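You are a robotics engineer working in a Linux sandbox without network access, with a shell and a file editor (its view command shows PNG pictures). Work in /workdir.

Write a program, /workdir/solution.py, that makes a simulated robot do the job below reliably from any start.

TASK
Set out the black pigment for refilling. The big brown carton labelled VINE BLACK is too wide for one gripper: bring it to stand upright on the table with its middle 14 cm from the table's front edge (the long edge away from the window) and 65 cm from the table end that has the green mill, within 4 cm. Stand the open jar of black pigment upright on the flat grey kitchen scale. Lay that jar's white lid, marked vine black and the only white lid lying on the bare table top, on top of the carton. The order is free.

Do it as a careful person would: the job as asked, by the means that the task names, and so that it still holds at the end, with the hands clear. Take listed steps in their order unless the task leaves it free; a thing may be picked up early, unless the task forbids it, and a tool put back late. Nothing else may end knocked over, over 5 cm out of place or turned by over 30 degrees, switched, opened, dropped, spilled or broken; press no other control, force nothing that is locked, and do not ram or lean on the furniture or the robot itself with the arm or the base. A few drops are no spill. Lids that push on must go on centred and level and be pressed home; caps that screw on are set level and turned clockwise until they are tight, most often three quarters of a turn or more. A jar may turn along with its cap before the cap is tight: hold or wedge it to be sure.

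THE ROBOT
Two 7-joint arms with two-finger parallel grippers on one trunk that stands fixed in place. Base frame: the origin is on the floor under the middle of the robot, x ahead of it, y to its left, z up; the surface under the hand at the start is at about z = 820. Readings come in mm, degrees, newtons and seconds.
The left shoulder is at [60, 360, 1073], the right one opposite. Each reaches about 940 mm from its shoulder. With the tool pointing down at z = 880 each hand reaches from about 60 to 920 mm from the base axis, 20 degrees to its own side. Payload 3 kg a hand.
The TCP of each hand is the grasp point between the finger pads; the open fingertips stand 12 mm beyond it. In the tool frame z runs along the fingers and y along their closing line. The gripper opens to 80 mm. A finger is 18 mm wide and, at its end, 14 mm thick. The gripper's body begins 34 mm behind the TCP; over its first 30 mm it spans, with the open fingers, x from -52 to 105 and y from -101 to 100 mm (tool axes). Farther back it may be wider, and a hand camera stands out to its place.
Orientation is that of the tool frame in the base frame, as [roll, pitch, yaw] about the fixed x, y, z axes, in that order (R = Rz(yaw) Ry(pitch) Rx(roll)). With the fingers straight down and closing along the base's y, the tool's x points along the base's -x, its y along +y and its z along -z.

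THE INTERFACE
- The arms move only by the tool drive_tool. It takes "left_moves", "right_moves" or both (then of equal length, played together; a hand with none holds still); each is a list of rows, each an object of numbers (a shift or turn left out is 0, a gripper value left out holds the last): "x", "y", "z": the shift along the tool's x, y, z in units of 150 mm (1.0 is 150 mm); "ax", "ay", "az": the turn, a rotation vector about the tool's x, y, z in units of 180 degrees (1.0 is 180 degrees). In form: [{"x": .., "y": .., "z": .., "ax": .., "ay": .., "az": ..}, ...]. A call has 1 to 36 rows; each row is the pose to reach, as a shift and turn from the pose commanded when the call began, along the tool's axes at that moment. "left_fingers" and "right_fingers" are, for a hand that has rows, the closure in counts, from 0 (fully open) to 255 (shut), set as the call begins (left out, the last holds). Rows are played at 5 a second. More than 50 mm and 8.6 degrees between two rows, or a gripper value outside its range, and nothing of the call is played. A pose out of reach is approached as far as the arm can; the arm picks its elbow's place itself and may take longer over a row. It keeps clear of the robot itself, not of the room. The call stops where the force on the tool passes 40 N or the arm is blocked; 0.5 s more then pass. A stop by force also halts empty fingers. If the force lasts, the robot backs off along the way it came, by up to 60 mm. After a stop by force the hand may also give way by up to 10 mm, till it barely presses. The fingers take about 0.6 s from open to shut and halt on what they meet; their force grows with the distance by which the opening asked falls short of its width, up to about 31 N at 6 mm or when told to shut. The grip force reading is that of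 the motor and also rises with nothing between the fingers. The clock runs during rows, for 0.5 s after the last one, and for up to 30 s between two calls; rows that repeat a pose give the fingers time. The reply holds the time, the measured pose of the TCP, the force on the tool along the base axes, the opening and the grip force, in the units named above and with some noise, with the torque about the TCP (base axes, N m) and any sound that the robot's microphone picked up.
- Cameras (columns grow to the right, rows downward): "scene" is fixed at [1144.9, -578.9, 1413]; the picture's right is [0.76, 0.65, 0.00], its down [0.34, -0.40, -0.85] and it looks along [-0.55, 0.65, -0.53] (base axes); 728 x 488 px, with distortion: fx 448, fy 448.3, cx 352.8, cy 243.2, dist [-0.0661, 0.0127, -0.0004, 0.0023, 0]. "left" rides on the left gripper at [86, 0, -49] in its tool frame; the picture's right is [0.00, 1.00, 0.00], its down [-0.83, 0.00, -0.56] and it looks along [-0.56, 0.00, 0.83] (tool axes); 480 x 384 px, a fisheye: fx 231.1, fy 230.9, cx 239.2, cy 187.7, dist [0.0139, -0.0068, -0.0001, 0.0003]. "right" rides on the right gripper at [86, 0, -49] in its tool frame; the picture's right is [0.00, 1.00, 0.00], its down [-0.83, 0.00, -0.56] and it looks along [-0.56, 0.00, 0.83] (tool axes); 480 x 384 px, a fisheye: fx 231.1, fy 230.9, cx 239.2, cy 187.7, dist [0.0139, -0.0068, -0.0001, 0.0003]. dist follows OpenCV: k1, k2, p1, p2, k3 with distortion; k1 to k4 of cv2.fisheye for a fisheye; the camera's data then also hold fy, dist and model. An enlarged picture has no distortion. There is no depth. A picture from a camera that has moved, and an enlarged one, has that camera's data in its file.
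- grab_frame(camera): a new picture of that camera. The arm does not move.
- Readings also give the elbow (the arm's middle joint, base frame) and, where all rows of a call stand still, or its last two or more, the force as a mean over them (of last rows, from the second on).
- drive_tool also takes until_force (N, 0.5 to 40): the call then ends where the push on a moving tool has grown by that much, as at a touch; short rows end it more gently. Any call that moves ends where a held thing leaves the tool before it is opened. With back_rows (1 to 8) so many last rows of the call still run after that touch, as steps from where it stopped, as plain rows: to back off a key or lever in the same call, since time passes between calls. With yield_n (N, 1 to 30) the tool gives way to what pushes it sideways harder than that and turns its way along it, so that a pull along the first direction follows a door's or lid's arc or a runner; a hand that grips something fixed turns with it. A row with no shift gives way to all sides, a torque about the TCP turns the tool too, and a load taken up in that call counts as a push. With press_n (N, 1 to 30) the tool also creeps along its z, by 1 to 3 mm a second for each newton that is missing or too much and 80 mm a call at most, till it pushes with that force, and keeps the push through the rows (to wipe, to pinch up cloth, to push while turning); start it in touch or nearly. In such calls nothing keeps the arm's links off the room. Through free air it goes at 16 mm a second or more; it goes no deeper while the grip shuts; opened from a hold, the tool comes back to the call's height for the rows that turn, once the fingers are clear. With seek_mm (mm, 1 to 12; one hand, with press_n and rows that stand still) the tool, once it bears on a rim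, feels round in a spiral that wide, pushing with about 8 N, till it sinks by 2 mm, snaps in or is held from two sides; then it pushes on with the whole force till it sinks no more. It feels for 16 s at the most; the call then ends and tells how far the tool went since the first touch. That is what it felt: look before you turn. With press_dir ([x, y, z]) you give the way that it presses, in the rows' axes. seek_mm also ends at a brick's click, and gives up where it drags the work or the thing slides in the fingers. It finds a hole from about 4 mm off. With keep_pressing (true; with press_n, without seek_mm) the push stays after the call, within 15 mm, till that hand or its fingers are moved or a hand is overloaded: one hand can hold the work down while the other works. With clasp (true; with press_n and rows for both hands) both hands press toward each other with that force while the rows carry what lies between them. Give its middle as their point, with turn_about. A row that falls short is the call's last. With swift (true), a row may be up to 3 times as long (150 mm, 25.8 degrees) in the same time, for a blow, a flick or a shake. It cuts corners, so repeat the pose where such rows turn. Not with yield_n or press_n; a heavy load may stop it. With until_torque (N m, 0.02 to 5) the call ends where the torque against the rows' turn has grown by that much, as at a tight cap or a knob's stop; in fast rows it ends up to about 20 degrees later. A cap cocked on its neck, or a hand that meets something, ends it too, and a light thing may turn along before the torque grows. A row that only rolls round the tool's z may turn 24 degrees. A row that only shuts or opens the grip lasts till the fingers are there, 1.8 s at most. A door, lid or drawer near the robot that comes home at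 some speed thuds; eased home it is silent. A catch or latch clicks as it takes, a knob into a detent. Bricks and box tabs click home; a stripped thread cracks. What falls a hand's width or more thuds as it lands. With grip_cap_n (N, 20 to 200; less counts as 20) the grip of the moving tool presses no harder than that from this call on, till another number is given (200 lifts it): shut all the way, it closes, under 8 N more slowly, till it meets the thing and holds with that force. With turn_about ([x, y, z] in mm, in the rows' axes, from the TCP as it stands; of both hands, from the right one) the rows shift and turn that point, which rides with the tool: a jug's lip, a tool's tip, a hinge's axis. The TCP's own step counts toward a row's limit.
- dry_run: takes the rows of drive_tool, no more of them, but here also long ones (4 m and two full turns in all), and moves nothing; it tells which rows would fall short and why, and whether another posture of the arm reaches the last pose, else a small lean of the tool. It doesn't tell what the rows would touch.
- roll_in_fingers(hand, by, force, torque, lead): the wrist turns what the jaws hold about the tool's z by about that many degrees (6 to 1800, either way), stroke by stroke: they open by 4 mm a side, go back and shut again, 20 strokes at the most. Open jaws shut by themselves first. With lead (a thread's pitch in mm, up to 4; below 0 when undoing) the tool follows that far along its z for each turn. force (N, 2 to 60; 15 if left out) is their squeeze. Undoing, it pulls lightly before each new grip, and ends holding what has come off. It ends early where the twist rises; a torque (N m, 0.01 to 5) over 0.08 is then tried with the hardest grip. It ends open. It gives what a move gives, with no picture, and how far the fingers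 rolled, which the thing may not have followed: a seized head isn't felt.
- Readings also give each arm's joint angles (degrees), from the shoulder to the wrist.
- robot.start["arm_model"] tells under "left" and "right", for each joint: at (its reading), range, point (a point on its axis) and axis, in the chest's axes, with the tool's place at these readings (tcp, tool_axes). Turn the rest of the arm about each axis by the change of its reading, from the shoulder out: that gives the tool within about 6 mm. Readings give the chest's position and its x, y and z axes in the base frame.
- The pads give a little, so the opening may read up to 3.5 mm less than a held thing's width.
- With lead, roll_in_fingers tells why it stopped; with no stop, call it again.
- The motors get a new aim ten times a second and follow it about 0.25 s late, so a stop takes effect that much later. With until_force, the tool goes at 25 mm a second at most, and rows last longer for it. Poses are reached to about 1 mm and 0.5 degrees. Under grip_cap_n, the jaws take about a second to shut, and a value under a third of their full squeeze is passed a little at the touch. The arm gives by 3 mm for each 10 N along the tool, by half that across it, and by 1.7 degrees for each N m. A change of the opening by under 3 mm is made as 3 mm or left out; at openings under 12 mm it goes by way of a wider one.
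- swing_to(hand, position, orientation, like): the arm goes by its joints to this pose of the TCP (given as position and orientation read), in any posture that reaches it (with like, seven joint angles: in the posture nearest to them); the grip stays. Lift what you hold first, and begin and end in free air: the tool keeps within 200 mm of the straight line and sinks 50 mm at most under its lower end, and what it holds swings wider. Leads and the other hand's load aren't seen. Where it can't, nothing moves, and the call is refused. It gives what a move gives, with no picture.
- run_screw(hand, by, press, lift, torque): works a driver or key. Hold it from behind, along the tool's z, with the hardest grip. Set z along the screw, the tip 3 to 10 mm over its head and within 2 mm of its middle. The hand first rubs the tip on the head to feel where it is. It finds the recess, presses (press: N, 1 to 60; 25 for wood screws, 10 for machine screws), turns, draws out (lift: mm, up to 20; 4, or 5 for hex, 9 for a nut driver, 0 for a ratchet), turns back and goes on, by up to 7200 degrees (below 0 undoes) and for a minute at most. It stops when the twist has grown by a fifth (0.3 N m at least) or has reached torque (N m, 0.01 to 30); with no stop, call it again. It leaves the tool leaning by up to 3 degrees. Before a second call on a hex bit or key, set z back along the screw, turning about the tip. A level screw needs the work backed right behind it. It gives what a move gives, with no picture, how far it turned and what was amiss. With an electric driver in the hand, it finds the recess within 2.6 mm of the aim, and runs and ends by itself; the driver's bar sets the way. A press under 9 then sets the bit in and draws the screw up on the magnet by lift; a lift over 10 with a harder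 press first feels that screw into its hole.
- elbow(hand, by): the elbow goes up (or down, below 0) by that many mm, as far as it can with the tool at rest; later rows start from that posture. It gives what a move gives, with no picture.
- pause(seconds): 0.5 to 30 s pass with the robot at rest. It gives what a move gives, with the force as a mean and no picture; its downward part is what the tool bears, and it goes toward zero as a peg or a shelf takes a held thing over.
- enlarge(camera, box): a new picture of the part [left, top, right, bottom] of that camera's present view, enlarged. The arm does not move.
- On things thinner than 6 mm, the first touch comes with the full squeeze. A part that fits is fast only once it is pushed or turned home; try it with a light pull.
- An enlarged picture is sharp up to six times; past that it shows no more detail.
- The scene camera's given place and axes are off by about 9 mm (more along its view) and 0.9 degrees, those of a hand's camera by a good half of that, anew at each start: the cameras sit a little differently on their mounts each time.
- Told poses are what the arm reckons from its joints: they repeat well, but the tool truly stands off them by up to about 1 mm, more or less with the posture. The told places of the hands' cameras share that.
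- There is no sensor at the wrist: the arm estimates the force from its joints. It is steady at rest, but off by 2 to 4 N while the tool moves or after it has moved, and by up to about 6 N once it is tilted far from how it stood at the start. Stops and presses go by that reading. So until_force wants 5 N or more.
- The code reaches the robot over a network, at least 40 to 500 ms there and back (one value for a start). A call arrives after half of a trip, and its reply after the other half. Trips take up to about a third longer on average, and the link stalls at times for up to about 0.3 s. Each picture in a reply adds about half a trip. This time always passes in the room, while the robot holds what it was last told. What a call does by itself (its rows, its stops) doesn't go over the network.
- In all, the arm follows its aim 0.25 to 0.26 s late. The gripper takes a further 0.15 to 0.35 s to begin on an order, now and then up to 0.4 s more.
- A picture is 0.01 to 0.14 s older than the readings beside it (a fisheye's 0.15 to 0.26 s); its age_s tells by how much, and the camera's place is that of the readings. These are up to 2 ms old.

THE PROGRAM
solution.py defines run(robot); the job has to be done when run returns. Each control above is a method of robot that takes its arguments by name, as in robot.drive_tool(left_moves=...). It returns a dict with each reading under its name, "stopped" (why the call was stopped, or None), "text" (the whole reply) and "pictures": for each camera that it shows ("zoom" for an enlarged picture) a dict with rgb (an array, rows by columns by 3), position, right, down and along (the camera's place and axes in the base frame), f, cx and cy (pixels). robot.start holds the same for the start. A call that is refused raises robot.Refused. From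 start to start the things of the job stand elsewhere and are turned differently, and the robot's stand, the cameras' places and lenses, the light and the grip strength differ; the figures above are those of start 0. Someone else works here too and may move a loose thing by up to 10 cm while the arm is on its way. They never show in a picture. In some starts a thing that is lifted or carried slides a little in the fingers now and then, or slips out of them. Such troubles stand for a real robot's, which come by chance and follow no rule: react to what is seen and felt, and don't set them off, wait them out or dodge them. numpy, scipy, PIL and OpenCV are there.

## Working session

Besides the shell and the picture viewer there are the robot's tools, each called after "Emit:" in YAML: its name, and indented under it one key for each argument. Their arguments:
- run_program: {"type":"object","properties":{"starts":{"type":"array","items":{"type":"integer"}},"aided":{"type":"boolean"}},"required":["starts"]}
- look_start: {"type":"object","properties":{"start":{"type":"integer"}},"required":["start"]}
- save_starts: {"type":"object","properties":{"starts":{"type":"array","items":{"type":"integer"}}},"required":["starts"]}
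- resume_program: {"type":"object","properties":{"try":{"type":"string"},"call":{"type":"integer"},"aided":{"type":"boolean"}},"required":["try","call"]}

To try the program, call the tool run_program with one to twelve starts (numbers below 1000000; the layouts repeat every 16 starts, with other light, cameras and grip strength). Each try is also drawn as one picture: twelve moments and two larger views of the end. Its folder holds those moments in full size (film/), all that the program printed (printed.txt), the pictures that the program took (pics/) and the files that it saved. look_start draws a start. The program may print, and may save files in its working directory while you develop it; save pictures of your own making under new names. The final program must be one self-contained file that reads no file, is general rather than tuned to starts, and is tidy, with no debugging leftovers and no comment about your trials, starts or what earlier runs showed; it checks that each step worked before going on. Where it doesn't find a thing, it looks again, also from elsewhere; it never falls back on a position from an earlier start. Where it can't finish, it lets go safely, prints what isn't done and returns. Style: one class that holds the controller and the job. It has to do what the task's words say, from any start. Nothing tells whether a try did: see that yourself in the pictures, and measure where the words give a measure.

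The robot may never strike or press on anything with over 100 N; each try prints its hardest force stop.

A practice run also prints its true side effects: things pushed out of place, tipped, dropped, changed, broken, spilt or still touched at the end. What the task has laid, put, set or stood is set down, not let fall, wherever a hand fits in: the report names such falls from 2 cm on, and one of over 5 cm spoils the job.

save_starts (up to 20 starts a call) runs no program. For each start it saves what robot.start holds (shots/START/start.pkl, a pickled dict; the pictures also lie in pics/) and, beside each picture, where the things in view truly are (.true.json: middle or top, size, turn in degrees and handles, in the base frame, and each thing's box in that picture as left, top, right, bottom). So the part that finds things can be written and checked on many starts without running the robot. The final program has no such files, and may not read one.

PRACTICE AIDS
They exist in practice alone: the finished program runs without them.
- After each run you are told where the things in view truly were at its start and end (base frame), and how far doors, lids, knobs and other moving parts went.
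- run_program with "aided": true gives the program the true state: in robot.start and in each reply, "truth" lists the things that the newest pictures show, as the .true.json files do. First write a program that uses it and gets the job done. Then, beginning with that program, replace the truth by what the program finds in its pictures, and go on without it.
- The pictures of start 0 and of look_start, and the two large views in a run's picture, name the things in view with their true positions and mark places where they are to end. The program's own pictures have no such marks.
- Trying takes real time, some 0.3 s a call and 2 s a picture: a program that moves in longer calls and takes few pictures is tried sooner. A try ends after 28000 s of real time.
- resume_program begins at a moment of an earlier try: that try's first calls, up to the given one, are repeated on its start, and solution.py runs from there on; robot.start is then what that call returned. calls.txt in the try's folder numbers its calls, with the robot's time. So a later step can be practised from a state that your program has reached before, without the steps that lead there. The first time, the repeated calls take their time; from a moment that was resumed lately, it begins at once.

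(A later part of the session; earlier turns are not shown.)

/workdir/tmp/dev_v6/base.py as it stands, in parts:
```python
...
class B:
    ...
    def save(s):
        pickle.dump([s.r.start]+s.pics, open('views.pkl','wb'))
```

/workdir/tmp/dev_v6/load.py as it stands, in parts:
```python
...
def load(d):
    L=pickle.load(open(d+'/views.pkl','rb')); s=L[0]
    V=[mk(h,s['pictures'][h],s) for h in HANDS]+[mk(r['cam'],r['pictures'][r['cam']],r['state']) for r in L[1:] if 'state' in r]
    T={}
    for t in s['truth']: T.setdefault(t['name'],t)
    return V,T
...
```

```bash
cd /workdir; cat solution.py | sed -n 930,1339p
```

```text
    def from_front(self, xy):
        return (xy - self.corner.xy) @ heading(self.corner.yaw)

    def strain(self, hand, posture, things):
        """How near each row of a posture comes to the joints' ends, to the table and to things."""
        balls = arm_balls(self.arm[hand], posture)
        room = np.minimum(clearance(balls, things), (balls[..., 2] - balls[..., 3]).min(axis=1) - self.table_z)
        return tightness(posture.spare, 1, 4) + tightness(room, 4, 7)

    # ------------------------------------------------------------ the carton

    def carton_goal(self):
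        return self.corner.xy + FROM_FRONT * heading(self.corner.yaw) + FROM_END * heading(self.corner.yaw + 90)

    def clasp_poses(self, clasp, xy, gap, height=CLASP_HEIGHT):
        """Both hands' poses at a gap from straddling two opposite upright edges of the carton, standing at xy."""
        bisector = clasp.yaw + clasp.edge
        edge = turn("z", clasp.yaw)[:2, :2] @ (np.sign(heading(clasp.edge)) * CARTON[:2] / 2)
        tips = edge + gap * heading(bisector) - CLASP_OPENING / 2 * heading(bisector - clasp.skew)
        offset = tips + 14 * heading(bisector + clasp.skew)
        return {hand: (at_height(xy + side * offset, self.table_z + height),
                       tool_axes(bisector + clasp.skew + 90 * (side - 1), -clasp.lean))
                for hand, side in zip(HANDS, (1, -1))}

    def clasp_paths(self, clasp):
        first, last = clasp.places[0], clasp.places[-1]
        steps = [(first, CLASP_GAP, TRAVEL_HEIGHT), (first, CLASP_GAP), *((xy, 0) for xy in clasp.places),
                 (last, CLASP_GAP), (last, CLASP_GAP, TRAVEL_HEIGHT)]
        poses = [self.clasp_poses(clasp, *step) for step in steps]
        return {hand: [pose[hand] for pose in poses] for hand in HANDS}

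    def carton_route(self, goal):
        """Places along a way for the carton, no more than one call's carry apart."""
        things = [thing for thing in self.obstacles(self.carton) if self.support_at(thing.xy) is not self.carton]
        route = plan_route(self.carton.xy, goal, lambda xy: np.min(
            [self.from_front(xy) + 20] + [side_gap(thing, xy) for thing in things], axis=0) - length(CARTON[:2]) / 2)
        return places_along(route, 125)

    def plan_clasp(self, goal):
        """Which edges to clasp, how to skew and lean the hands, and the places that the carry goes through."""
        places, clasps = self.carton_route(goal), []
        for edge, skew, lean in product((45, 135, 225, 315), (-16, 16, -24, 24, -8, 8), (76, 62, 50)):
            askew = abs(wrap(self.carton.yaw + edge + skew - 90))
            cost = (76 - lean) / 10 + askew / 30 + abs(abs(skew) - 18) / 8
            if askew < 70:
                clasps.append(SimpleNamespace(yaw=self.carton.yaw, edge=edge, skew=skew, lean=lean, places=places,
                                              cost=cost + 2 * self.tried_clasps.count((edge, skew, lean))))
        costs, paths = np.array([clasp.cost for clasp in clasps]), [self.clasp_paths(clasp) for clasp in clasps]
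        for hand in HANDS:
            postures = self.postures(hand, [path[hand] for path in paths])
            costs += np.max([self.strain(hand, posture, self.obstacles(self.carton)) for posture in postures], axis=0)
        if np.isinf(costs.min()):
            raise RuntimeError("the hands cannot reach round the carton")
        return clasps[costs.argmin()]

    def confirm_carton(self):
        """Makes sure that the carton still stands where it was seen, and takes its place anew."""
        seen = self.find_again(self.carton)
        if not seen or length(seen.xy - self.carton.xy) > 12 or abs(wrap(seen.yaw - self.carton.yaw, 180)) > 4:
            raise RuntimeError("the carton is not where it was")
        return seen.xy

    def hand_gap(self):
        return length(self.pose("left")[0] - self.pose("right")[0])

    def upward_force(self):
        return sum(self.readings[f"{hand}_force"][2] for hand in HANDS)

    def between_hands(self):
        return (self.pose("left")[0] + self.pose("right")[0]) / 2

    def shift_clasped(self, offset, force=CLASP_FORCE):
        """Shifts both hands while they press toward each other; tells why they were stopped."""
        return self.glide({hand: (self.pose(hand)[0] + offset,) for hand in HANDS}, 28, clasp=True, press_n=force)

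    def press_together(self, clasp):
        """Builds up the clasp's force by steps, for as long as the hands stand as far apart as the carton's edges."""
        touching = self.clasp_poses(clasp, clasp.places[0], 0)
        for force in (8, 14, 20, CLASP_FORCE):
            stopped = self.shift_clasped(0, force)
            slack = self.hand_gap() - length(touching["left"][0] - touching["right"][0])
            if stopped or slack < -12 or (slack > 12 and force == CLASP_FORCE):
                raise RuntimeError(stopped or "the hands did not meet the carton's edges")

    def carry_carton(self, clasp):
        """Clasps the carton, takes it along just over the table for as long as the clasp holds, and stands it down."""
        unloaded = self.upward_force()
        self.press_together(clasp)
        gap = self.hand_gap()

        def borne():
            return unloaded - self.upward_force() > 5 and self.hand_gap() > gap - 20

        trouble = self.shift_clasped(CLASP_LIFT * UP)
        for xy in clasp.places[1:]:
            if not trouble and not (borne() and abs(self.hand_gap() - gap) < 8):
                trouble = "the carton has slipped between the hands"
            trouble = trouble or self.shift_clasped(at_height(xy - self.between_hands()[:2], 0.0))
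        for _ in range(int(CLASP_LIFT / 4) + 1):
            if borne():
                self.shift_clasped(-4 * UP)
        self.shift_clasped(0, 6)
        self.carton.xy = self.between_hands()[:2]
        if trouble:
            raise RuntimeError(trouble)

    def leave_carton(self, clasp):
        """Draws the hands back from the carton's edges and up; a call ends early when a hand comes free."""
        apart = self.clasp_poses(clasp, self.between_hands()[:2], CLASP_GAP)
        goals = {hand: (at_height(apart[hand][0], self.pose(hand)[0][2]),) for hand in HANDS}
        for _ in range(3):
            if not self.glide(goals, 30):
                break
        self.set_fingers(HANDS, FULL_OPENING)
        self.rise(HANDS)

    def take_carton(self, goal):
        clasp = self.plan_clasp(goal)
        self.tried_clasps.append((clasp.edge, clasp.skew, clasp.lean))
        self.swing_both(self.clasp_poses(clasp, self.carton.xy, CLASP_GAP, TRAVEL_HEIGHT))
        if not self.in_reach(self.clasp_paths(clasp)):
            raise RuntimeError("the arms would fall short")
        xy = self.confirm_carton()
        try:
            self.move(self.clasp_poses(clasp, xy, CLASP_GAP), 50, until_force=10)
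            xy = self.confirm_carton()
            self.set_fingers(HANDS, CLASP_OPENING)
            self.move(self.clasp_poses(clasp, xy, 10), 40, until_force=8)
            self.carry_carton(clasp)
            self.tried_clasps.clear()
        finally:
            self.leave_carton(clasp)

    def set_out_carton(self):
        self.take_carton(self.carton_goal())

    # ------------------------------------------------------------ the jar and the lid

    def grasp_pose(self, grasp, xy, level):
        """The hand's pose with the grasped thing's foot at a station; the last joint stays as it is between them."""
        yaw = bearing(xy - self.arm[grasp.hand].shoulder) + grasp.twist
        return at_height(xy, level + grasp.height), tool_axes(yaw, grasp.lean)

    def way_in(self, hand, xy, floor):
        """Stations in a line from the height of travel, where the arm reaches less far, down to over a place."""
        shoulder, high = self.arm[hand].shoulder, self.table_z + TRAVEL_HEIGHT - 15
        nearer = shoulder + (xy - shoulder) * min(1.0, HIGH_REACH / length(xy - shoulder))
        return list(zip(np.linspace(nearer, xy, 4), np.linspace(high, min(floor + LOOK_GAP, high), 4)))

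    def rate_grasps(self, hand, thing, stations):
        """The grasps with which a hand might take a thing through stations, each with a cost for how awkward it is."""
        grasps = []
        for twist, lean, opening in product(range(0, 360, 10), range(-40, 17, 8), (FULL_OPENING, 68.0)):
            tips = 12 * np.cos(np.radians(lean)) + 9 * abs(np.sin(np.radians(lean)))
            cost = abs(lean) / 10 + max(lean, -8 * (lean + 24), 0) / 20 + (FULL_OPENING - opening) / 10
            cost += sum(4 * np.exp(-(wrap(twist - tried.twist) / 25) ** 2 - ((lean - tried.lean) / 12) ** 2)
                        for tried in self.tried_grasps if tried.hand == hand)
            grasps.append(SimpleNamespace(hand=hand, twist=twist, lean=lean, opening=opening, cost=cost,
                                          height=max(thing.height - 21, tips + 1.5), stations=stations))
        strain, squeeze = np.zeros((2, len(grasps)))
        passed = [*self.way_in(hand, *stations[0]), *stations, *self.way_in(hand, *stations[-1])[::-1]]
        postures = self.postures(hand, [[self.grasp_pose(grasp, *station) for station in passed] for grasp in grasps])
        for (xy, level), posture in zip(passed, postures):
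            things = [other for other in self.obstacles(thing)
                      if self.is_tall(other) or (side_gap(other, xy) < 150 and top_of(other) > level - 20)]
            beside = [other for other in things if top_of(other) > level + 3]
            fingers = finger_balls(posture, [grasp.opening for grasp in grasps])
            strain = np.maximum(strain, self.strain(hand, posture, things))
            squeeze = np.maximum(squeeze, tightness(clearance(fingers, beside), -2, 4))
        for grasp, cost in zip(grasps, strain + squeeze):
            grasp.cost += cost
        return grasps

    def plan_grasps(self, thing, stations):
        """For each hand and lean, the best grasp that takes a thing through stations (xy, level); best first."""
        hands = [hand for hand in HANDS if all(length(xy - self.arm[hand].shoulder) < FULL_REACH for xy, _ in stations)]
        best = {}
        for grasp in sorted((grasp for hand in hands for grasp in self.rate_grasps(hand, thing, stations)
                             if np.isfinite(grasp.cost)), key=lambda grasp: grasp.cost):
            best.setdefault((grasp.hand, grasp.lean), grasp)
        return list(best.values())

    def room_for_jar(self, grasp, level):
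        """A function that tells for rows of places how much room the arm has there with the jar's foot at a level."""
        arm, radii = self.arm[grasp.hand], np.arange(300.0, FULL_REACH, 5.0)
        outward, = self.postures(grasp.hand, [[self.grasp_pose(grasp, arm.shoulder + [radius, 0], level)]
                                              for radius in radii])
        reach = radii[outward.spare > 1].max(initial=0)
        load = on_tool(outward, [(0, 0, 0, JAR_RADIUS), (0, 33, 0, 14), (0, -33, 0, 14)])
        over_scale = any(floor > self.table_z for _, floor in grasp.stations)
        shapes = ((load, [thing for thing in self.obstacles(self.jar) if thing is not self.scale or not over_scale]),
                  (arm_balls(arm, outward), list(filter(self.is_tall, self.obstacles(self.jar)))))

        def room(places):
            away = places - arm.shoulder
            rows = np.searchsorted(radii[:-1], length(away))
            swings = turn("z", -bearing(away)[:, None])[:, :2, :2]
            gaps = [self.from_front(places) - 60, 3 * (reach - length(away))]
            for balls, things in shapes:
                moved = balls[rows]
                moved[..., :2] = places[:, None] + (moved[..., :2] - outward.tcp[rows, None, :2]) @ swings
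                gaps.append(clearance(moved, things))
            return np.min(gaps, axis=0)

        return room

    def route_jar(self, grasp, floor):
        """A grasp with a way for the open jar round the other things, just over a floor but for a step at the scale."""
        start, end = grasp.stations
        room = self.room_for_jar(grasp, floor + CARRY_GAP)
        places = places_along(plan_route(start[0], end[0], room), 5)
        floors = np.where(side_gap(self.scale, places) < JAR_RADIUS + 20, max(start[1], end[1]), floor)
        way = at_height(places, floors + CARRY_GAP)
        corners = [way[0], *way[1:-1][length(np.diff(way, 2, axis=0)) > 0.01], way[-1]]
        leaving = np.maximum(30 - length(places - start[0]), 0)
        return altered(grasp, stations=[start, *((corner[:2], corner[2]) for corner in corners), end],
                       cost=grasp.cost + tightness((room(places) + leaving).min(), 3, 7) + (floor - self.table_z) / 12)

    def plan_jar_carry(self, start, end):
        """The easiest grasp, with its way, that takes the jar from one station to another; its cost may be infinite."""
        best = SimpleNamespace(cost=np.inf)
        for grasp, floor in product(self.plan_grasps(self.jar, [start, end]), sorted({self.table_z, start[1], end[1]})):
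            if grasp.cost < best.cost - 0.5:
                best = min(best, self.route_jar(grasp, floor), key=lambda grasp: grasp.cost)
        return best

    def relay_places(self, count=6):
        """Free places on the table, the likeliest first, where one hand might leave the jar for the other."""
        places = grid(WORK_AREA, 10).reshape(-1, 2)
        margins = [self.from_front(places) - 80, side_gap(self.carton, places) - 80, length(places - self.jar.xy) - 20,
                   *(side_gap(thing, places) - 40 for thing in self.obstacles(self.jar)),
                   *(FULL_REACH - 70 - length(places - arm.shoulder) for arm in self.arm.values())]
        cost = tightness(np.min(margins, axis=0), 0, 15)
        cost += (length(places - self.jar.xy) + 2 * length(places - self.scale.pan)) / 50
        for _ in range(count):
            if np.isfinite(cost.min()):
                xy = places[cost.argmin()]
                cost[length(places - xy) < 45] = np.inf
                yield xy

    def sight(self, hand, thing):
        """Where the jar or the lid now is, as seen by the hand over it."""
        views, area = self.look([hand]), square(thing.xy, 60)
        if thing is self.lid:
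            seen = clearest(find_lids(views, area, thing.floor), 0.25)
        elif thing.score > CLEAR_SCORE:
            seen = blackest(find_jars(views, area, thing.floor))
        else:
            seen = clearest(find_shaken_jars(views, square(thing.xy, 5), thing.floor), 0)
        if not seen or length(seen.xy - thing.xy) > 8:
            raise RuntimeError("it is not where it was")
        return seen.xy

    def holds(self, grasp, thing):
        return -5.5 < self.opening(grasp.hand) - 2 * thing.radius < 4

    def pick_up(self, grasp, thing):
        """Comes down on a thing, looking at it twice on the way, and shuts the fingers on it."""
        hand = grasp.hand
        if grasp.opening < FULL_OPENING:
            self.set_fingers([hand], grasp.opening)
        sightings = []
        for hover in (LOOK_GAP, 50 + 2.5 * max(grasp.lean, 0)):
            self.move({hand: self.grasp_pose(grasp, thing.xy, thing.floor + hover)}, 120)
            sightings.append(self.sight(hand, thing))
        self.move({hand: self.grasp_pose(grasp, np.mean(sightings, axis=0), thing.floor + 38)}, 60)
        self.move({hand: self.grasp_pose(grasp, np.mean(sightings, axis=0), thing.floor)}, 22, until_force=7)
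        self.set_fingers([hand], 0)
        if not self.holds(grasp, thing):
            raise RuntimeError("the fingers did not close on it")

    def carry(self, grasp, thing, stations):
        """Takes the held thing through stations (xy, height of its foot), checking the hold wherever it could stand."""
        for xy, level in stations:
            self.move({grasp.hand: self.grasp_pose(grasp, xy, level)}, 90)
            over_edge = self.scale and abs(side_gap(self.scale, xy)) < thing.radius
            if not over_edge and not self.holds(grasp, thing):
                raise RuntimeError("it has slipped in the fingers")

    def stand_down(self, grasp):
        """Lowers the held thing onto what ought to lie under it, and tells whether it came to rest."""
        return self.touch_down(grasp.hand, self.floor_at(self.pose(grasp.hand)[0][:2]) + grasp.height - 8)

    def deliver(self, grasp, thing, stations):
        """Stands the held thing down at the last station, or where its support has been moved to from there."""
        self.carry(grasp, thing, stations)
        xy, level = stations[-1]
        support = self.support_at(xy)
        for _ in range(3):
            seen = support and self.find_again(support)
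            if seen and length(seen.xy - support.xy) > 15:
                xy = xy + seen.xy - support.xy
                support.xy, support.yaw = seen.xy, seen.yaw
                self.carry(grasp, thing, [(xy, level)])
            if self.stand_down(grasp):
                return
            self.carry(grasp, thing, [(xy, level)])
        self.carry(grasp, thing, stations[::-1])
        raise RuntimeError("nothing was felt under it")

    def let_go(self, grasp):
        """Opens the hand, only a little if it has lost its load right under it, and takes it up."""
        hand = grasp.hand
        self.set_fingers([hand], grasp.opening if self.opening(hand) > 8 else 12)
        tcp = self.pose(hand)[0]
        high, *_, (xy, level) = self.way_in(hand, tcp[:2], self.floor_at(tcp[:2]))
        self.glide({hand: self.grasp_pose(grasp, xy, max(level, tcp[2] - grasp.height))}, 90)
        self.glide({hand: self.grasp_pose(grasp, *high)}, 150)
        if self.opening(hand) < FULL_OPENING - 3:
            self.set_fingers([hand], FULL_OPENING)

    def take(self, grasp, thing):
        """Takes a thing through a grasp's stations; whatever happens, it is stood down before the hand opens."""
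        hand, (start, lifted, *onward, _) = grasp.hand, grasp.stations
        self.make_way_for(hand)
        self.tried_grasps.append(grasp)
        self.swing(hand, self.grasp_pose(grasp, *self.way_in(hand, *start)[0]))
        if not self.in_reach({hand: [self.grasp_pose(grasp, *station) for station in grasp.stations[:MAX_ROWS]]}):
            raise RuntimeError("the arm would fall short")
        try:
            self.pick_up(grasp, thing)
            self.deliver(grasp, thing, [(self.pose(hand)[0][:2], lifted[1]), *onward])
            self.tried_grasps.clear()
        except (RuntimeError, self.robot.Refused):
            if 5 < self.opening(hand) < grasp.opening - 5:
                self.stand_down(grasp)
            raise
        finally:
            if thing is self.jar:
                self.jar_left_at = self.pose(hand)[0][:2]
            self.let_go(grasp)

    def set_out_jar(self):
        """Takes the jar to the scale or, if no hand reaches both with ease, to where the other can take it on."""
        start, end = (self.jar.xy, self.jar.floor), (self.scale.pan, top_of(self.scale))
        grasp = self.plan_jar_carry(start, end)
        least = grasp.cost
        for xy in self.relay_places():
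            if least < 2.5 * RELAY_COST:
                break
            onward = min(self.plan_jar_carry((xy, self.table_z), end).cost, 100) + RELAY_COST
            if onward < least:
                there = self.plan_jar_carry(start, (xy, self.table_z))
                if there.cost + onward < least:
                    grasp, least = there, there.cost + onward
        if np.isinf(least):
            raise RuntimeError("no hand can get at the jar")
        self.take(grasp, self.jar)

    def plan_lid_carry(self):
        """The grasps, best first, that take the lid up beside the carton and onto it."""
        if not (self.lid and self.carton):
            return []
        away, top = self.lid.xy - self.carton.xy, top_of(self.carton)
        beside = self.carton.xy + away * min(1.0, 200 / length(away))
        return self.plan_grasps(self.lid, [
            (self.lid.xy, self.lid.floor), (self.lid.xy, min(self.lid.floor + 70, top + CARRY_GAP)),
            (beside, top + CARRY_GAP + 10), (self.carton.xy, top + CARRY_GAP), (self.carton.xy, top)])

    def set_out_lid(self):
        """Takes the lid onto the carton, which is first drawn aside if it may be hiding the lid or barring the way."""
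        grasps = self.plan_lid_carry()
        if not grasps and self.corner and not self.made_room:
            self.made_room = True
            self.take_carton(self.carton_goal() - 60 * heading(self.corner.yaw + 30))
            self.look_round()
            grasps = self.plan_lid_carry()
        if not grasps:
            raise RuntimeError("no hand can get at the lid")
        self.take(grasps[0], self.lid)

    # ------------------------------------------------------------ the job

    def open_parts(self):
        """The parts of the job that the last look did not show done, as (name, step, what the step needs)."""
        def rests_on(thing, block, margin):
            return thing and block and thing.floor > self.table_z and side_gap(block, thing.xy) < -margin

        parts = (
            ("the carton at its place", self.set_out_carton, (self.corner, self.carton),
             self.corner and self.carton and length(self.carton.xy - self.carton_goal()) < 18),
            ("the lid on the carton", self.set_out_lid, (self.carton, self.lid or not self.made_room),
             rests_on(self.lid, self.carton, 22)),
            ("the jar on the scale", self.set_out_jar, (self.corner, self.carton, self.scale, self.jar),
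             rests_on(self.jar, self.scale, 55)))
        return [part[:3] for part in parts if not part[3]]

    def work(self, tries=8):
        if not self.take_stock(self.survey()):
            self.look_round()
        tried = []
        while True:
            ready = [(name, step) for name, step, needs in self.open_parts()
                     if all(needs) and tried.count(name) < tries]
            if not ready:
                break
            name, step = ready[0]
            tried.append(name)
            try:
                step()
            except (RuntimeError, self.robot.Refused) as trouble:
                print(f"Setback with {name}: {trouble}")
            self.look_round()
        left_open = [name for name, _, _ in self.open_parts()]
        print("Not done: " + "; ".join(left_open) if left_open else "Done.")


def run(robot):
    PigmentJob(robot).work()
```

View /workdir/runs/019_start1600/film.png

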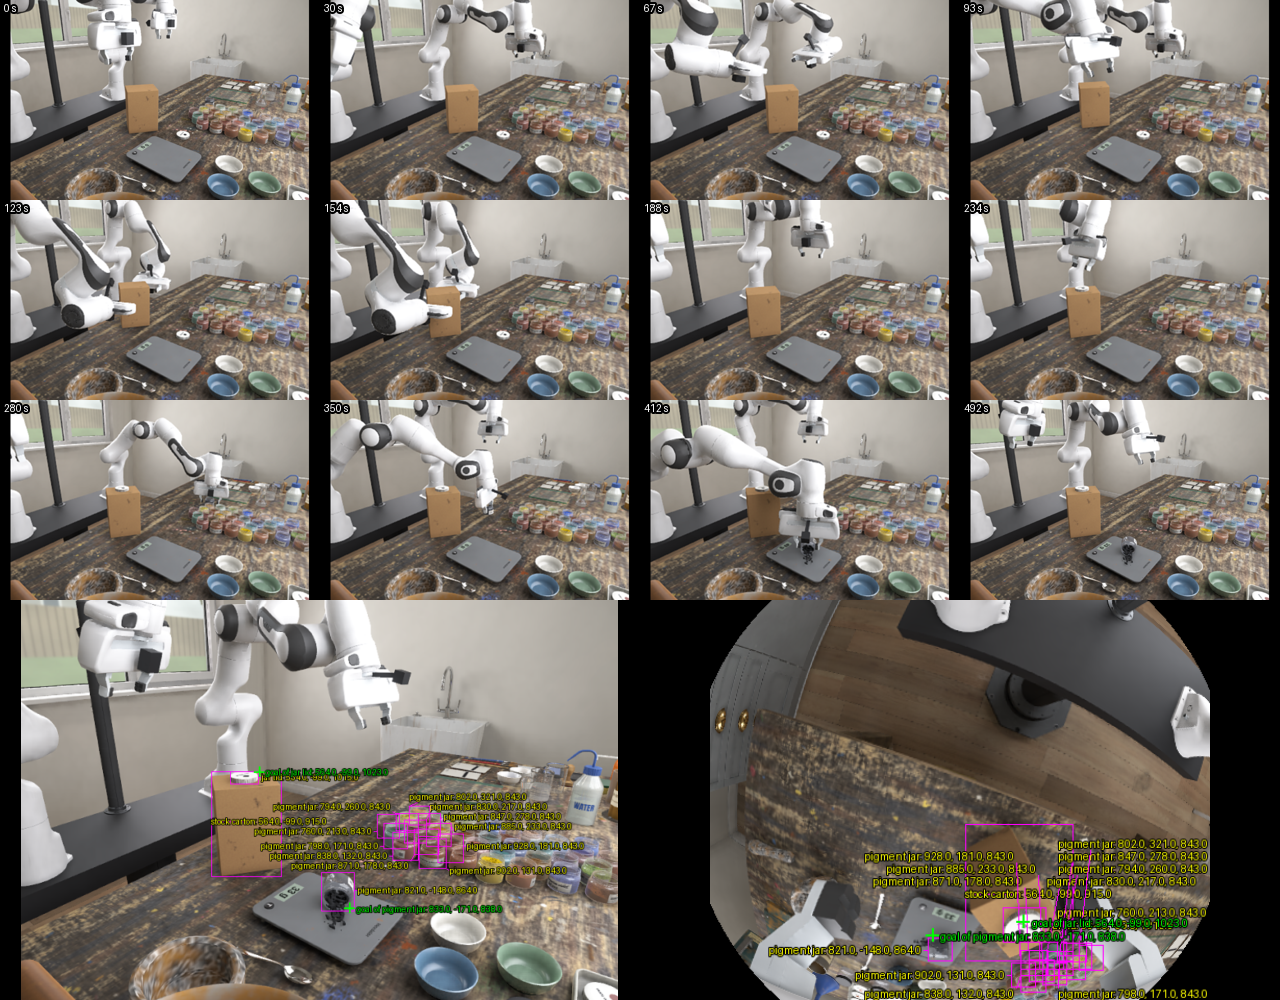

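```bash
cd /workdir; sed -n 180,240p runs/019_start1600/calls.txt | cut -c1-260
```

```text
180 390.4 s drive_tool
181 391.5 s pause
182 391.6 s grab_frame
183 394.0 s drive_tool
184 395.2 s pause
185 395.3 s grab_frame
186 397.5 s drive_tool
187 400.9 s drive_tool
188 403.2 s drive_tool
189 405.4 s drive_tool
190 409.3 s drive_tool
191 411.8 s drive_tool
192 413.3 s drive_tool
193 414.8 s drive_tool
194 417.0 s drive_tool
195 419.9 s drive_tool
196 422.8 s drive_tool
197 424.8 s swing_to
198 427.0 s swing_to
199 428.1 s pause
200 428.2 s grab_frame
201 428.5 s grab_frame
202 430.1 s swing_to
203 433.1 s swing_to
204 434.2 s pause
205 434.3 s grab_frame
206 434.6 s grab_frame
207 444.3 s swing_to
208 446.7 s swing_to
209 447.9 s pause
210 448.0 s grab_frame
211 448.3 s grab_frame
212 464.5 s swing_to
213 467.5 s swing_to
214 468.6 s pause
215 468.8 s grab_frame
216 469.0 s grab_frame
217 487.5 s swing_to
218 490.1 s swing_to
219 491.3 s pause
220 491.4 s grab_frame
221 491.7 s grab_frame
```

```bash
cd /workdir; python3 -c "
from PIL import Image, ImageDraw
import json
d='runs/019_start1600/pics/'
names=['188_right','202_left','204_right','209_right','216_right','219_right','235_left','236_right','242_right']
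W=Image.new('RGB',(480*3,384*3))
for i,n in enumerate(names):
    im=Image.open(d+n+'.png').convert('RGB'); ImageDraw.Draw(im).text((5,5),n,fill=(255,255,0))
    W.paste(im,((i%3)*480,(i//3)*384))
    print(n, json.load(open(d+n+'.json')).get('position'))
W.save('tmp/s1600.png')
"
```

```text
188_right [738.0, 130.1, 956.0]
202_left [730.4, 435.2, 1190.1]
204_right [781.8, -174.9, 1196.7]
209_right [530.4, -200.5, 1273.8]
216_right [760.6, 10.9, 1010.5]
219_right [760.9, 11.4, 955.8]
235_left [731.5, 433.7, 1190.1]
236_right [782.5, -175.1, 1197.1]
242_right [530.9, -200.2, 1273.4]
```

View /workdir/tmp/s1600.png

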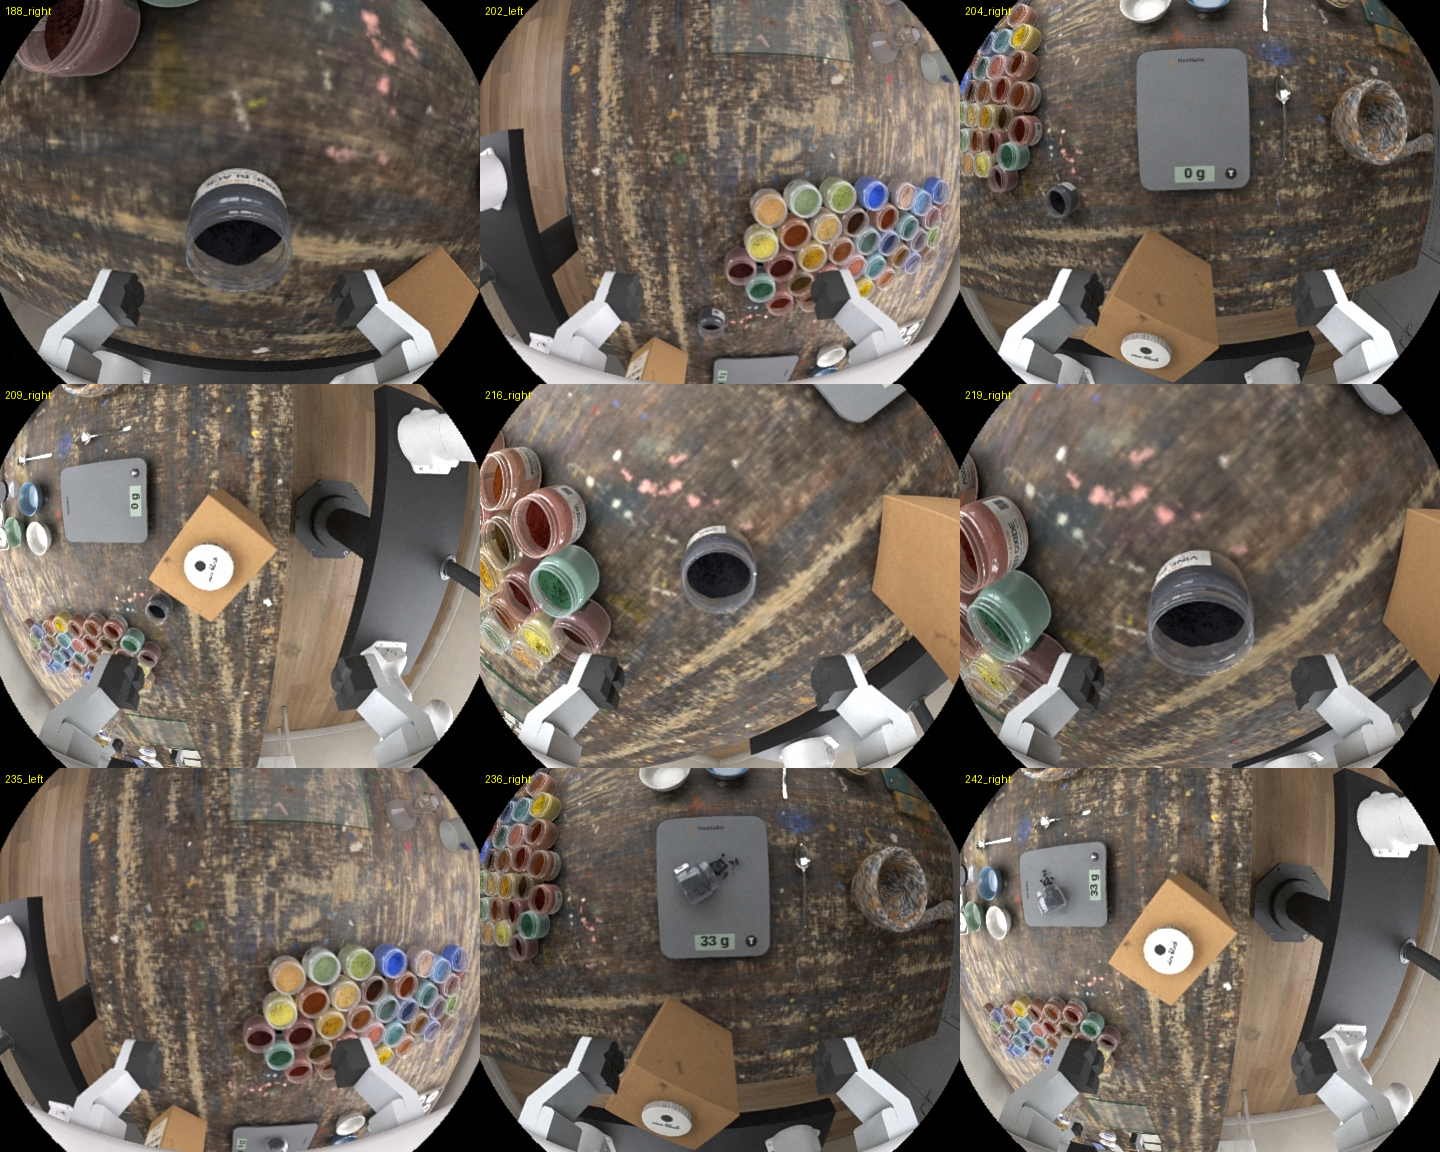

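```bash
cd /workdir; sed -n 150,197p runs/019_start1600/calls.txt | cut -c1-260 | paste - - - ; python3 -c "
from PIL import Image
d='runs/019_start1600/'
a=Image.open(d+'film/10_412s.png'); print(a.size)
w,h=a.size
a=a.crop((int(w*.35),int(h*.45),int(w*.75),int(h*.95))); a=a.resize((a.width*3,a.height*3),Image.LANCZOS)
b=Image.open(d+'pics/219_right.png').convert('RGB').crop((120,60,360,300)).resize((720,720),Image.LANCZOS)
W=Image.new('RGB',(a.width+720,max(a.height,720))); W.paste(a,(0,0)); W.paste(b,(a.width,0)); W.save('tmp/s1600b.png')
"
```

```text
150 331.4 s swing_to	151 331.5 s dry_run	152 334.8 s drive_tool
153 335.9 s pause	154 336.2 s grab_frame	155 338.6 s drive_tool
156 339.7 s pause	157 339.9 s grab_frame	158 342.1 s drive_tool
159 345.5 s drive_tool	160 347.8 s drive_tool	161 350.0 s drive_tool
162 352.6 s drive_tool	163 354.9 s drive_tool	164 357.3 s drive_tool
165 360.4 s drive_tool	166 362.9 s drive_tool	167 365.8 s swing_to
168 367.3 s swing_to	169 368.4 s pause	170 368.6 s grab_frame
171 368.8 s grab_frame	172 371.0 s swing_to	173 374.0 s swing_to
174 375.1 s pause	175 375.3 s grab_frame	176 375.5 s grab_frame
177 383.7 s swing_to	178 386.2 s swing_to	179 386.3 s dry_run
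180 390.4 s drive_tool	181 391.5 s pause	182 391.6 s grab_frame
183 394.0 s drive_tool	184 395.2 s pause	185 395.3 s grab_frame
186 397.5 s drive_tool	187 400.9 s drive_tool	188 403.2 s drive_tool
189 405.4 s drive_tool	190 409.3 s drive_tool	191 411.8 s drive_tool
192 413.3 s drive_tool	193 414.8 s drive_tool	194 417.0 s drive_tool
195 419.9 s drive_tool	196 422.8 s drive_tool	197 424.8 s swing_to
(640, 400)
```

View /workdir/tmp/s1600b.png

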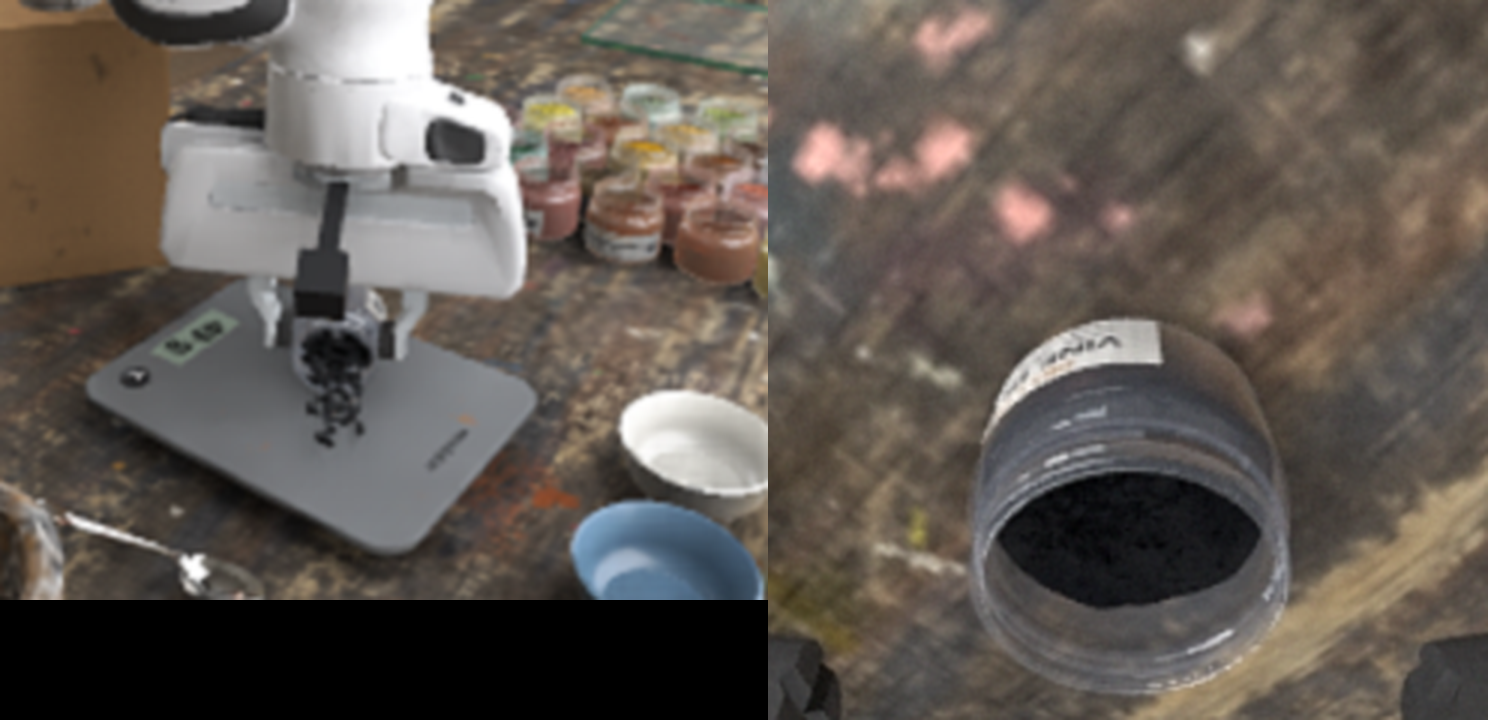

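```bash
cd /workdir; cp solution.py tmp/solution_v6_clean.py; cat > solution.py <<'EOF'
def run(robot):
    s = robot.start
    for k in ("t", "right_position", "right_orientation", "right_force", "right_wrist_torque", "right_width", "right_finger_force", "stopped"):
        print(k, s.get(k))
    print(s.get("text"))
    robot.grab_frame(camera="right")
    robot.enlarge(camera="scene", box=[250, 150, 520, 400])
    robot.grab_frame(camera="left")
EOF
```

```text
(no output)
```

Emit:
resume_program:
  try: "019_start1600"
  call: 190

```text
start 1600: the program ran to its end; ended at 410 s after 3 calls; force stops 0; side effects: jar vine black tipped; jar vine black is still touched; picture: runs/020_start1600/film.png
truly, at the start (base frame, mm): stock carton middle [607.0, -27.0, 915.0], turned -132.0 degrees; table front top [555.0, 250.0, 820.0], turned -90.0 degrees; pigment jar middle [767.0, 429.0, 843.0], turned 137.0 degrees; kitchen scale pan top [833.0, -171.0, 838.0], turned -93.0 degrees; jar lid middle [800.0, 10.0, 825.0], turned -90.0 degrees; kitchen scale tare button middle [726.0, -221.0, 839.0], slid to -0.0 (shut 0.0, open 2.0); kitchen scale middle [815.0, -170.0, 829.0], turned -93.0 degrees; teaspoon middle [810.0, -315.0, 827.0], turned 2.0 degrees; mortar middle [800.0, -450.0, 865.0], turned -90.0 degrees; pigment jar middle [760.0, 213.0, 843.0], turned 85.0 degrees; pigment jar middle [794.0, 260.0, 843.0], turned -70.0 degrees
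truly, at the end (base frame, mm): stock carton middle [564.0, -99.0, 915.0], turned -129.0 degrees; table front top [555.0, 250.0, 820.0], turned -90.0 degrees; pigment jar middle [804.0, -87.0, 869.0], turned 76.0 degrees; kitchen scale pan top [833.0, -171.0, 838.0], turned -93.0 degrees; jar lid middle [564.0, -99.0, 1015.0], turned -107.0 degrees; kitchen scale middle [815.0, -170.0, 829.0], turned -93.0 degrees; kitchen scale tare button middle [726.0, -221.0, 839.0], slid to -0.0 (shut 0.0, open 2.0); porcelain dish middle [1020.0, -110.0, 837.0], turned -90.0 degrees; teaspoon middle [810.0, -315.0, 827.0], turned 2.0 degrees; pigment jar middle [838.0, 132.0, 843.0], turned -50.0 degrees; pigment jar middle [902.0, 131.0, 843.0], turned 10.0 degrees; porcelain dish middle [1030.0, -210.0, 837.0], turned -90.0 degrees; pigment jar middle [798.0, 171.0, 843.0], turned 170.0 degrees; pigment jar middle [871.0, 178.0, 843.0], turned -70.0 degrees; pigment jar middle [967.0, 140.0, 843.0], turned 180.0 degrees; pigment jar middle [928.0, 181.0, 843.0], turned 150.0 degrees
truly, parts that move: kitchen scale tare button slides from 0 (shut) to 2 (open) mm: -0 at the start, -0 to -0 on the way, -0 at the end; mill crank turns from 0 (shut) to 360 (open) degrees: 0 at the start, 0 to 0 on the way, 0 at the end
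t 409.3
right_position [809.4, -94.8, 883.2]
right_orientation [-179.8, -8.1, -60.2]
right_force [-0.9, 1.7, 2.4]
right_wrist_torque [-0.18, -0.15, -0.14]
right_width 49.8
right_finger_force 18.5
stopped None
t: 409.3
left_position: [480.1, 439.5, 1179.8]
left_orientation: [-180.0, 10.2, 89.8]
left_force: [1.3, -0.2, -1.5]
left_wrist_torque: [0.13, 0.13, 0.06]
left_width: 79.6
left_finger_force: 0.1
left_joint angles: [-12.0, -22.5, -2.7, 125.9, 9.0, 79.3, -106.4]
left_elbow: [16.1, 354.1, 1397.0]
right_position: [809.4, -94.8, 883.2]
right_orientation: [-179.8, -8.1, -60.2]
right_force: [-0.9, 1.7, 2.4]
right_wrist_torque: [-0.18, -0.15, -0.14]
right_width: 49.8
right_finger_force: 18.5
right_joint angles: [22.6, 60.4, -2.7, 52.2, -6.2, 66.2, -96.1]
right_elbow: [352.9, -242.9, 1158.1]
right joints allow a turn about the tool's z of: [230.0, -120.0]
chest position: [-0.2, -0.1, 1072.9]
chest axes: [[1.0, 0.0, 0.0001], [0.0, 1.0, 0.0], [-0.0001, 0.0, 1.0]]
```

```bash
cd /workdir; ls runs/020_start1600/pics; python3 -c "
from PIL import Image
import glob
fs=sorted(glob.glob('runs/020_start1600/pics/*.png'))[-3:]
ims=[Image.open(f).convert('RGB') for f in fs]; print(fs,[i.size for i in ims])
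ims=[i.resize((int(i.width*560/i.height),560),Image.LANCZOS) for i in ims[:2]]
W=Image.new('RGB',(sum(i.width for i in ims),560)); x=0
for i in ims: W.paste(i,(x,0)); x+=i.width
W.save('tmp/s1600c.png')
"
```

```text
226_right.json
226_right.png
227_zoom.json
227_zoom.png
228_left.json
228_left.png
['runs/020_start1600/pics/226_right.png', 'runs/020_start1600/pics/227_zoom.png', 'runs/020_start1600/pics/228_left.png'] [(480, 384), (728, 485), (480, 384)]
```

View /workdir/tmp/s1600c.png

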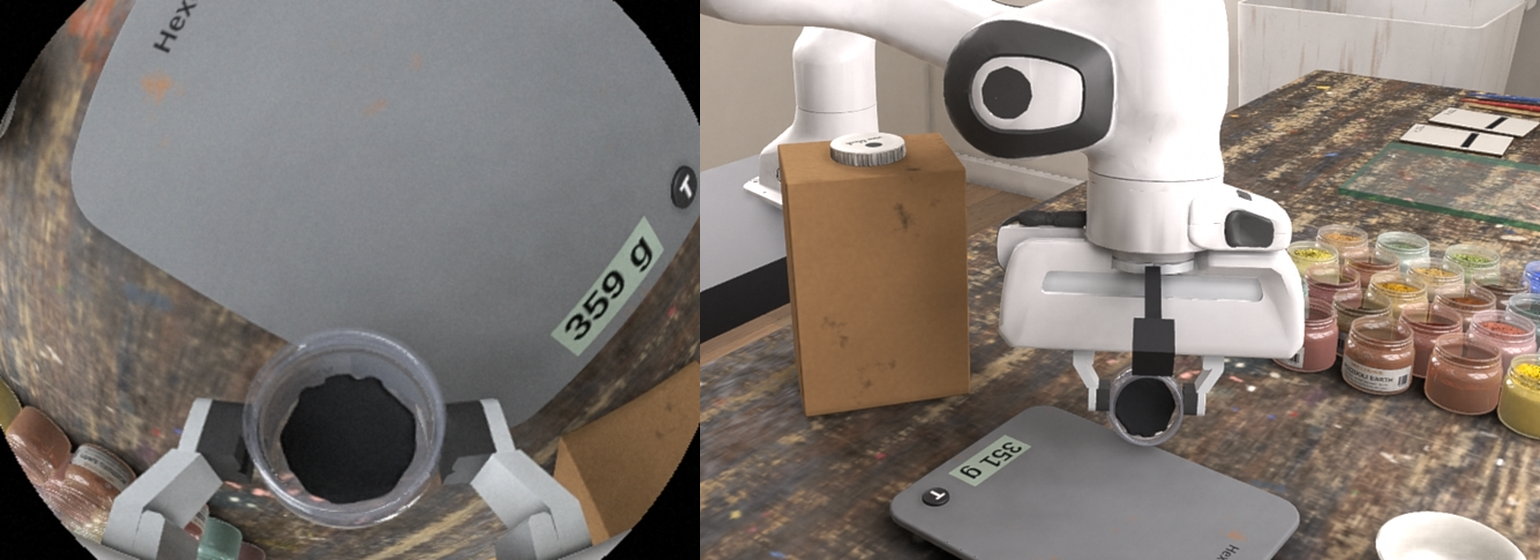

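Emit:
resume_program:
  try: "019_start1600"
  call: 189

```text
start 1600: the program ran to its end; ended at 406 s after 3 calls; force stops 0; side effects: jar vine black is still touched; picture: runs/021_start1600/film.png
truly, at the start (base frame, mm): stock carton middle [607.0, -27.0, 915.0], turned -132.0 degrees; table front top [555.0, 250.0, 820.0], turned -90.0 degrees; pigment jar middle [767.0, 429.0, 843.0], turned 137.0 degrees; kitchen scale pan top [833.0, -171.0, 838.0], turned -93.0 degrees; jar lid middle [800.0, 10.0, 825.0], turned -90.0 degrees; kitchen scale tare button middle [726.0, -221.0, 839.0], slid to -0.0 (shut 0.0, open 2.0); kitchen scale middle [815.0, -170.0, 829.0], turned -93.0 degrees; teaspoon middle [810.0, -315.0, 827.0], turned 2.0 degrees; mortar middle [800.0, -450.0, 865.0], turned -90.0 degrees; pigment jar middle [760.0, 213.0, 843.0], turned 85.0 degrees; pigment jar middle [794.0, 260.0, 843.0], turned -70.0 degrees
truly, at the end (base frame, mm): stock carton middle [564.0, -99.0, 915.0], turned -129.0 degrees; table front top [555.0, 250.0, 820.0], turned -90.0 degrees; pigment jar middle [706.0, 68.0, 861.0], turned 105.0 degrees; kitchen scale pan top [833.0, -171.0, 838.0], turned -93.0 degrees; jar lid middle [564.0, -99.0, 1015.0], turned -107.0 degrees; pigment jar middle [798.0, 171.0, 843.0], turned 170.0 degrees; pigment jar middle [838.0, 132.0, 843.0], turned -50.0 degrees; pigment jar middle [760.0, 213.0, 843.0], turned 85.0 degrees; pigment jar middle [830.0, 217.0, 843.0], turned -110.0 degrees; pigment jar middle [871.0, 178.0, 843.0], turned -70.0 degrees; pigment jar middle [902.0, 131.0, 843.0], turned 10.0 degrees; pigment jar middle [794.0, 260.0, 843.0], turned -70.0 degrees; pigment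 jar middle [885.0, 233.0, 843.0], turned -150.0 degrees; pigment jar middle [928.0, 181.0, 843.0], turned 150.0 degrees; pigment jar middle [847.0, 278.0, 843.0], turned -80.0 degrees; kitchen scale middle [815.0, -170.0, 829.0], turned -93.0 degrees
truly, parts that move: kitchen scale tare button slides from 0 (shut) to 2 (open) mm: -0 at the start, -0 to -0 on the way, -0 at the end; mill crank turns from 0 (shut) to 360 (open) degrees: 0 at the start, 0 to 0 on the way, 0 at the end
t 405.4
right_position [707.0, 66.3, 878.7]
right_orientation [-179.8, -7.8, -46.5]
right_force [0.4, -1.3, -2.2]
right_wrist_torque [0.06, -0.09, -0.11]
right_width 50.5
right_finger_force 20.0
stopped None
t: 405.4
left_position: [480.3, 439.4, 1179.7]
left_orientation: [-180.0, 10.2, 89.8]
left_force: [0.8, -0.6, -1.2]
left_wrist_torque: [0.14, 0.06, 0.07]
left_width: 79.6
left_finger_force: 0.1
left_joint angles: [-12.0, -22.5, -2.6, 125.8, 9.0, 79.3, -106.4]
left_elbow: [16.1, 354.1, 1397.0]
right_position: [707.0, 66.3, 878.7]
right_orientation: [-179.8, -7.8, -46.5]
right_force: [0.4, -1.3, -2.2]
right_wrist_torque: [0.06, -0.09, -0.11]
right_width: 50.5
right_finger_force: 20.0
right_joint angles: [35.0, 54.1, -0.1, 64.1, -8.8, 60.7, -94.3]
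right_elbow: [308.9, -185.9, 1192.1]
right joints allow a turn about the tool's z of: [230.0, -120.0]
chest position: [-0.1, -0.1, 1072.9]
chest axes: [[1.0, 0.0, 0.0], [0.0, 1.0, 0.0], [0.0, 0.0, 1.0]]
```

Emit:
resume_program:
  try: "019_start1600"
  call: 188

```text
start 1600: the program ran to its end; ended at 404 s after 3 calls; force stops 0; side effects: jar vine black is still touched; picture: runs/022_start1600/film.png
truly, at the start (base frame, mm): stock carton middle [607.0, -27.0, 915.0], turned -132.0 degrees; table front top [555.0, 250.0, 820.0], turned -90.0 degrees; pigment jar middle [767.0, 429.0, 843.0], turned 137.0 degrees; kitchen scale pan top [833.0, -171.0, 838.0], turned -93.0 degrees; jar lid middle [800.0, 10.0, 825.0], turned -90.0 degrees; kitchen scale tare button middle [726.0, -221.0, 839.0], slid to -0.0 (shut 0.0, open 2.0); kitchen scale middle [815.0, -170.0, 829.0], turned -93.0 degrees; teaspoon middle [810.0, -315.0, 827.0], turned 2.0 degrees; mortar middle [800.0, -450.0, 865.0], turned -90.0 degrees; pigment jar middle [760.0, 213.0, 843.0], turned 85.0 degrees; pigment jar middle [794.0, 260.0, 843.0], turned -70.0 degrees
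truly, at the end (base frame, mm): stock carton middle [564.0, -99.0, 915.0], turned -129.0 degrees; table front top [555.0, 250.0, 820.0], turned -90.0 degrees; pigment jar middle [707.0, 67.0, 844.0], turned 104.0 degrees; kitchen scale pan top [833.0, -171.0, 838.0], turned -93.0 degrees; jar lid middle [564.0, -99.0, 1015.0], turned -107.0 degrees; pigment jar middle [798.0, 171.0, 843.0], turned 170.0 degrees; pigment jar middle [838.0, 132.0, 843.0], turned -50.0 degrees; pigment jar middle [760.0, 213.0, 843.0], turned 85.0 degrees; pigment jar middle [830.0, 217.0, 843.0], turned -110.0 degrees; pigment jar middle [871.0, 178.0, 843.0], turned -70.0 degrees; pigment jar middle [902.0, 131.0, 843.0], turned 10.0 degrees; pigment jar middle [794.0, 260.0, 843.0], turned -70.0 degrees; pigment jar middle [885.0, 233.0, 843.0], turned -150.0 degrees; pigment jar middle [928.0, 181.0, 843.0], turned 150.0 degrees; pigment jar middle [847.0, 278.0, 843.0], turned -80.0 degrees; kitchen scale middle [815.0, -170.0, 829.0], turned -93.0 degrees
truly, parts that move: kitchen scale tare button slides from 0 (shut) to 2 (open) mm: -0 at the start, -0 to -0 on the way, -0 at the end; mill crank turns from 0 (shut) to 360 (open) degrees: 0 at the start, 0 to 0 on the way, 0 at the end
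t 403.2
right_position [707.7, 66.1, 845.9]
right_orientation [179.9, -7.8, -46.9]
right_force [-0.4, -0.3, 0.4]
right_wrist_torque [-0.12, -0.06, -0.09]
right_width 52.6
right_finger_force 19.7
stopped None
t: 403.2
left_position: [480.3, 439.4, 1179.7]
left_orientation: [-180.0, 10.2, 89.8]
left_force: [0.8, -1.0, -1.2]
left_mean force: [0.82, -0.99, -1.13]
left_wrist_torque: [0.22, 0.12, 0.04]
left_width: 79.6
left_finger_force: 0.0
left_joint angles: [-12.0, -22.5, -2.6, 125.8, 9.0, 79.3, -106.4]
left_elbow: [16.1, 354.1, 1397.0]
right_position: [707.7, 66.1, 845.9]
right_orientation: [179.9, -7.8, -46.9]
right_force: [-0.4, -0.3, 0.4]
right_mean force: [-0.33, -0.28, 0.43]
right_wrist_torque: [-0.12, -0.06, -0.09]
right_width: 52.6
right_finger_force: 19.7
right_joint angles: [33.8, 57.4, 1.7, 63.1, -10.7, 58.9, -92.9]
right_elbow: [317.0, -185.1, 1174.1]
right joints allow a turn about the tool's z of: [230.0, -120.0]
chest position: [-0.1, -0.1, 1072.9]
chest axes: [[1.0, 0.0, 0.0], [0.0, 1.0, 0.0], [0.0, 0.0, 1.0]]
```

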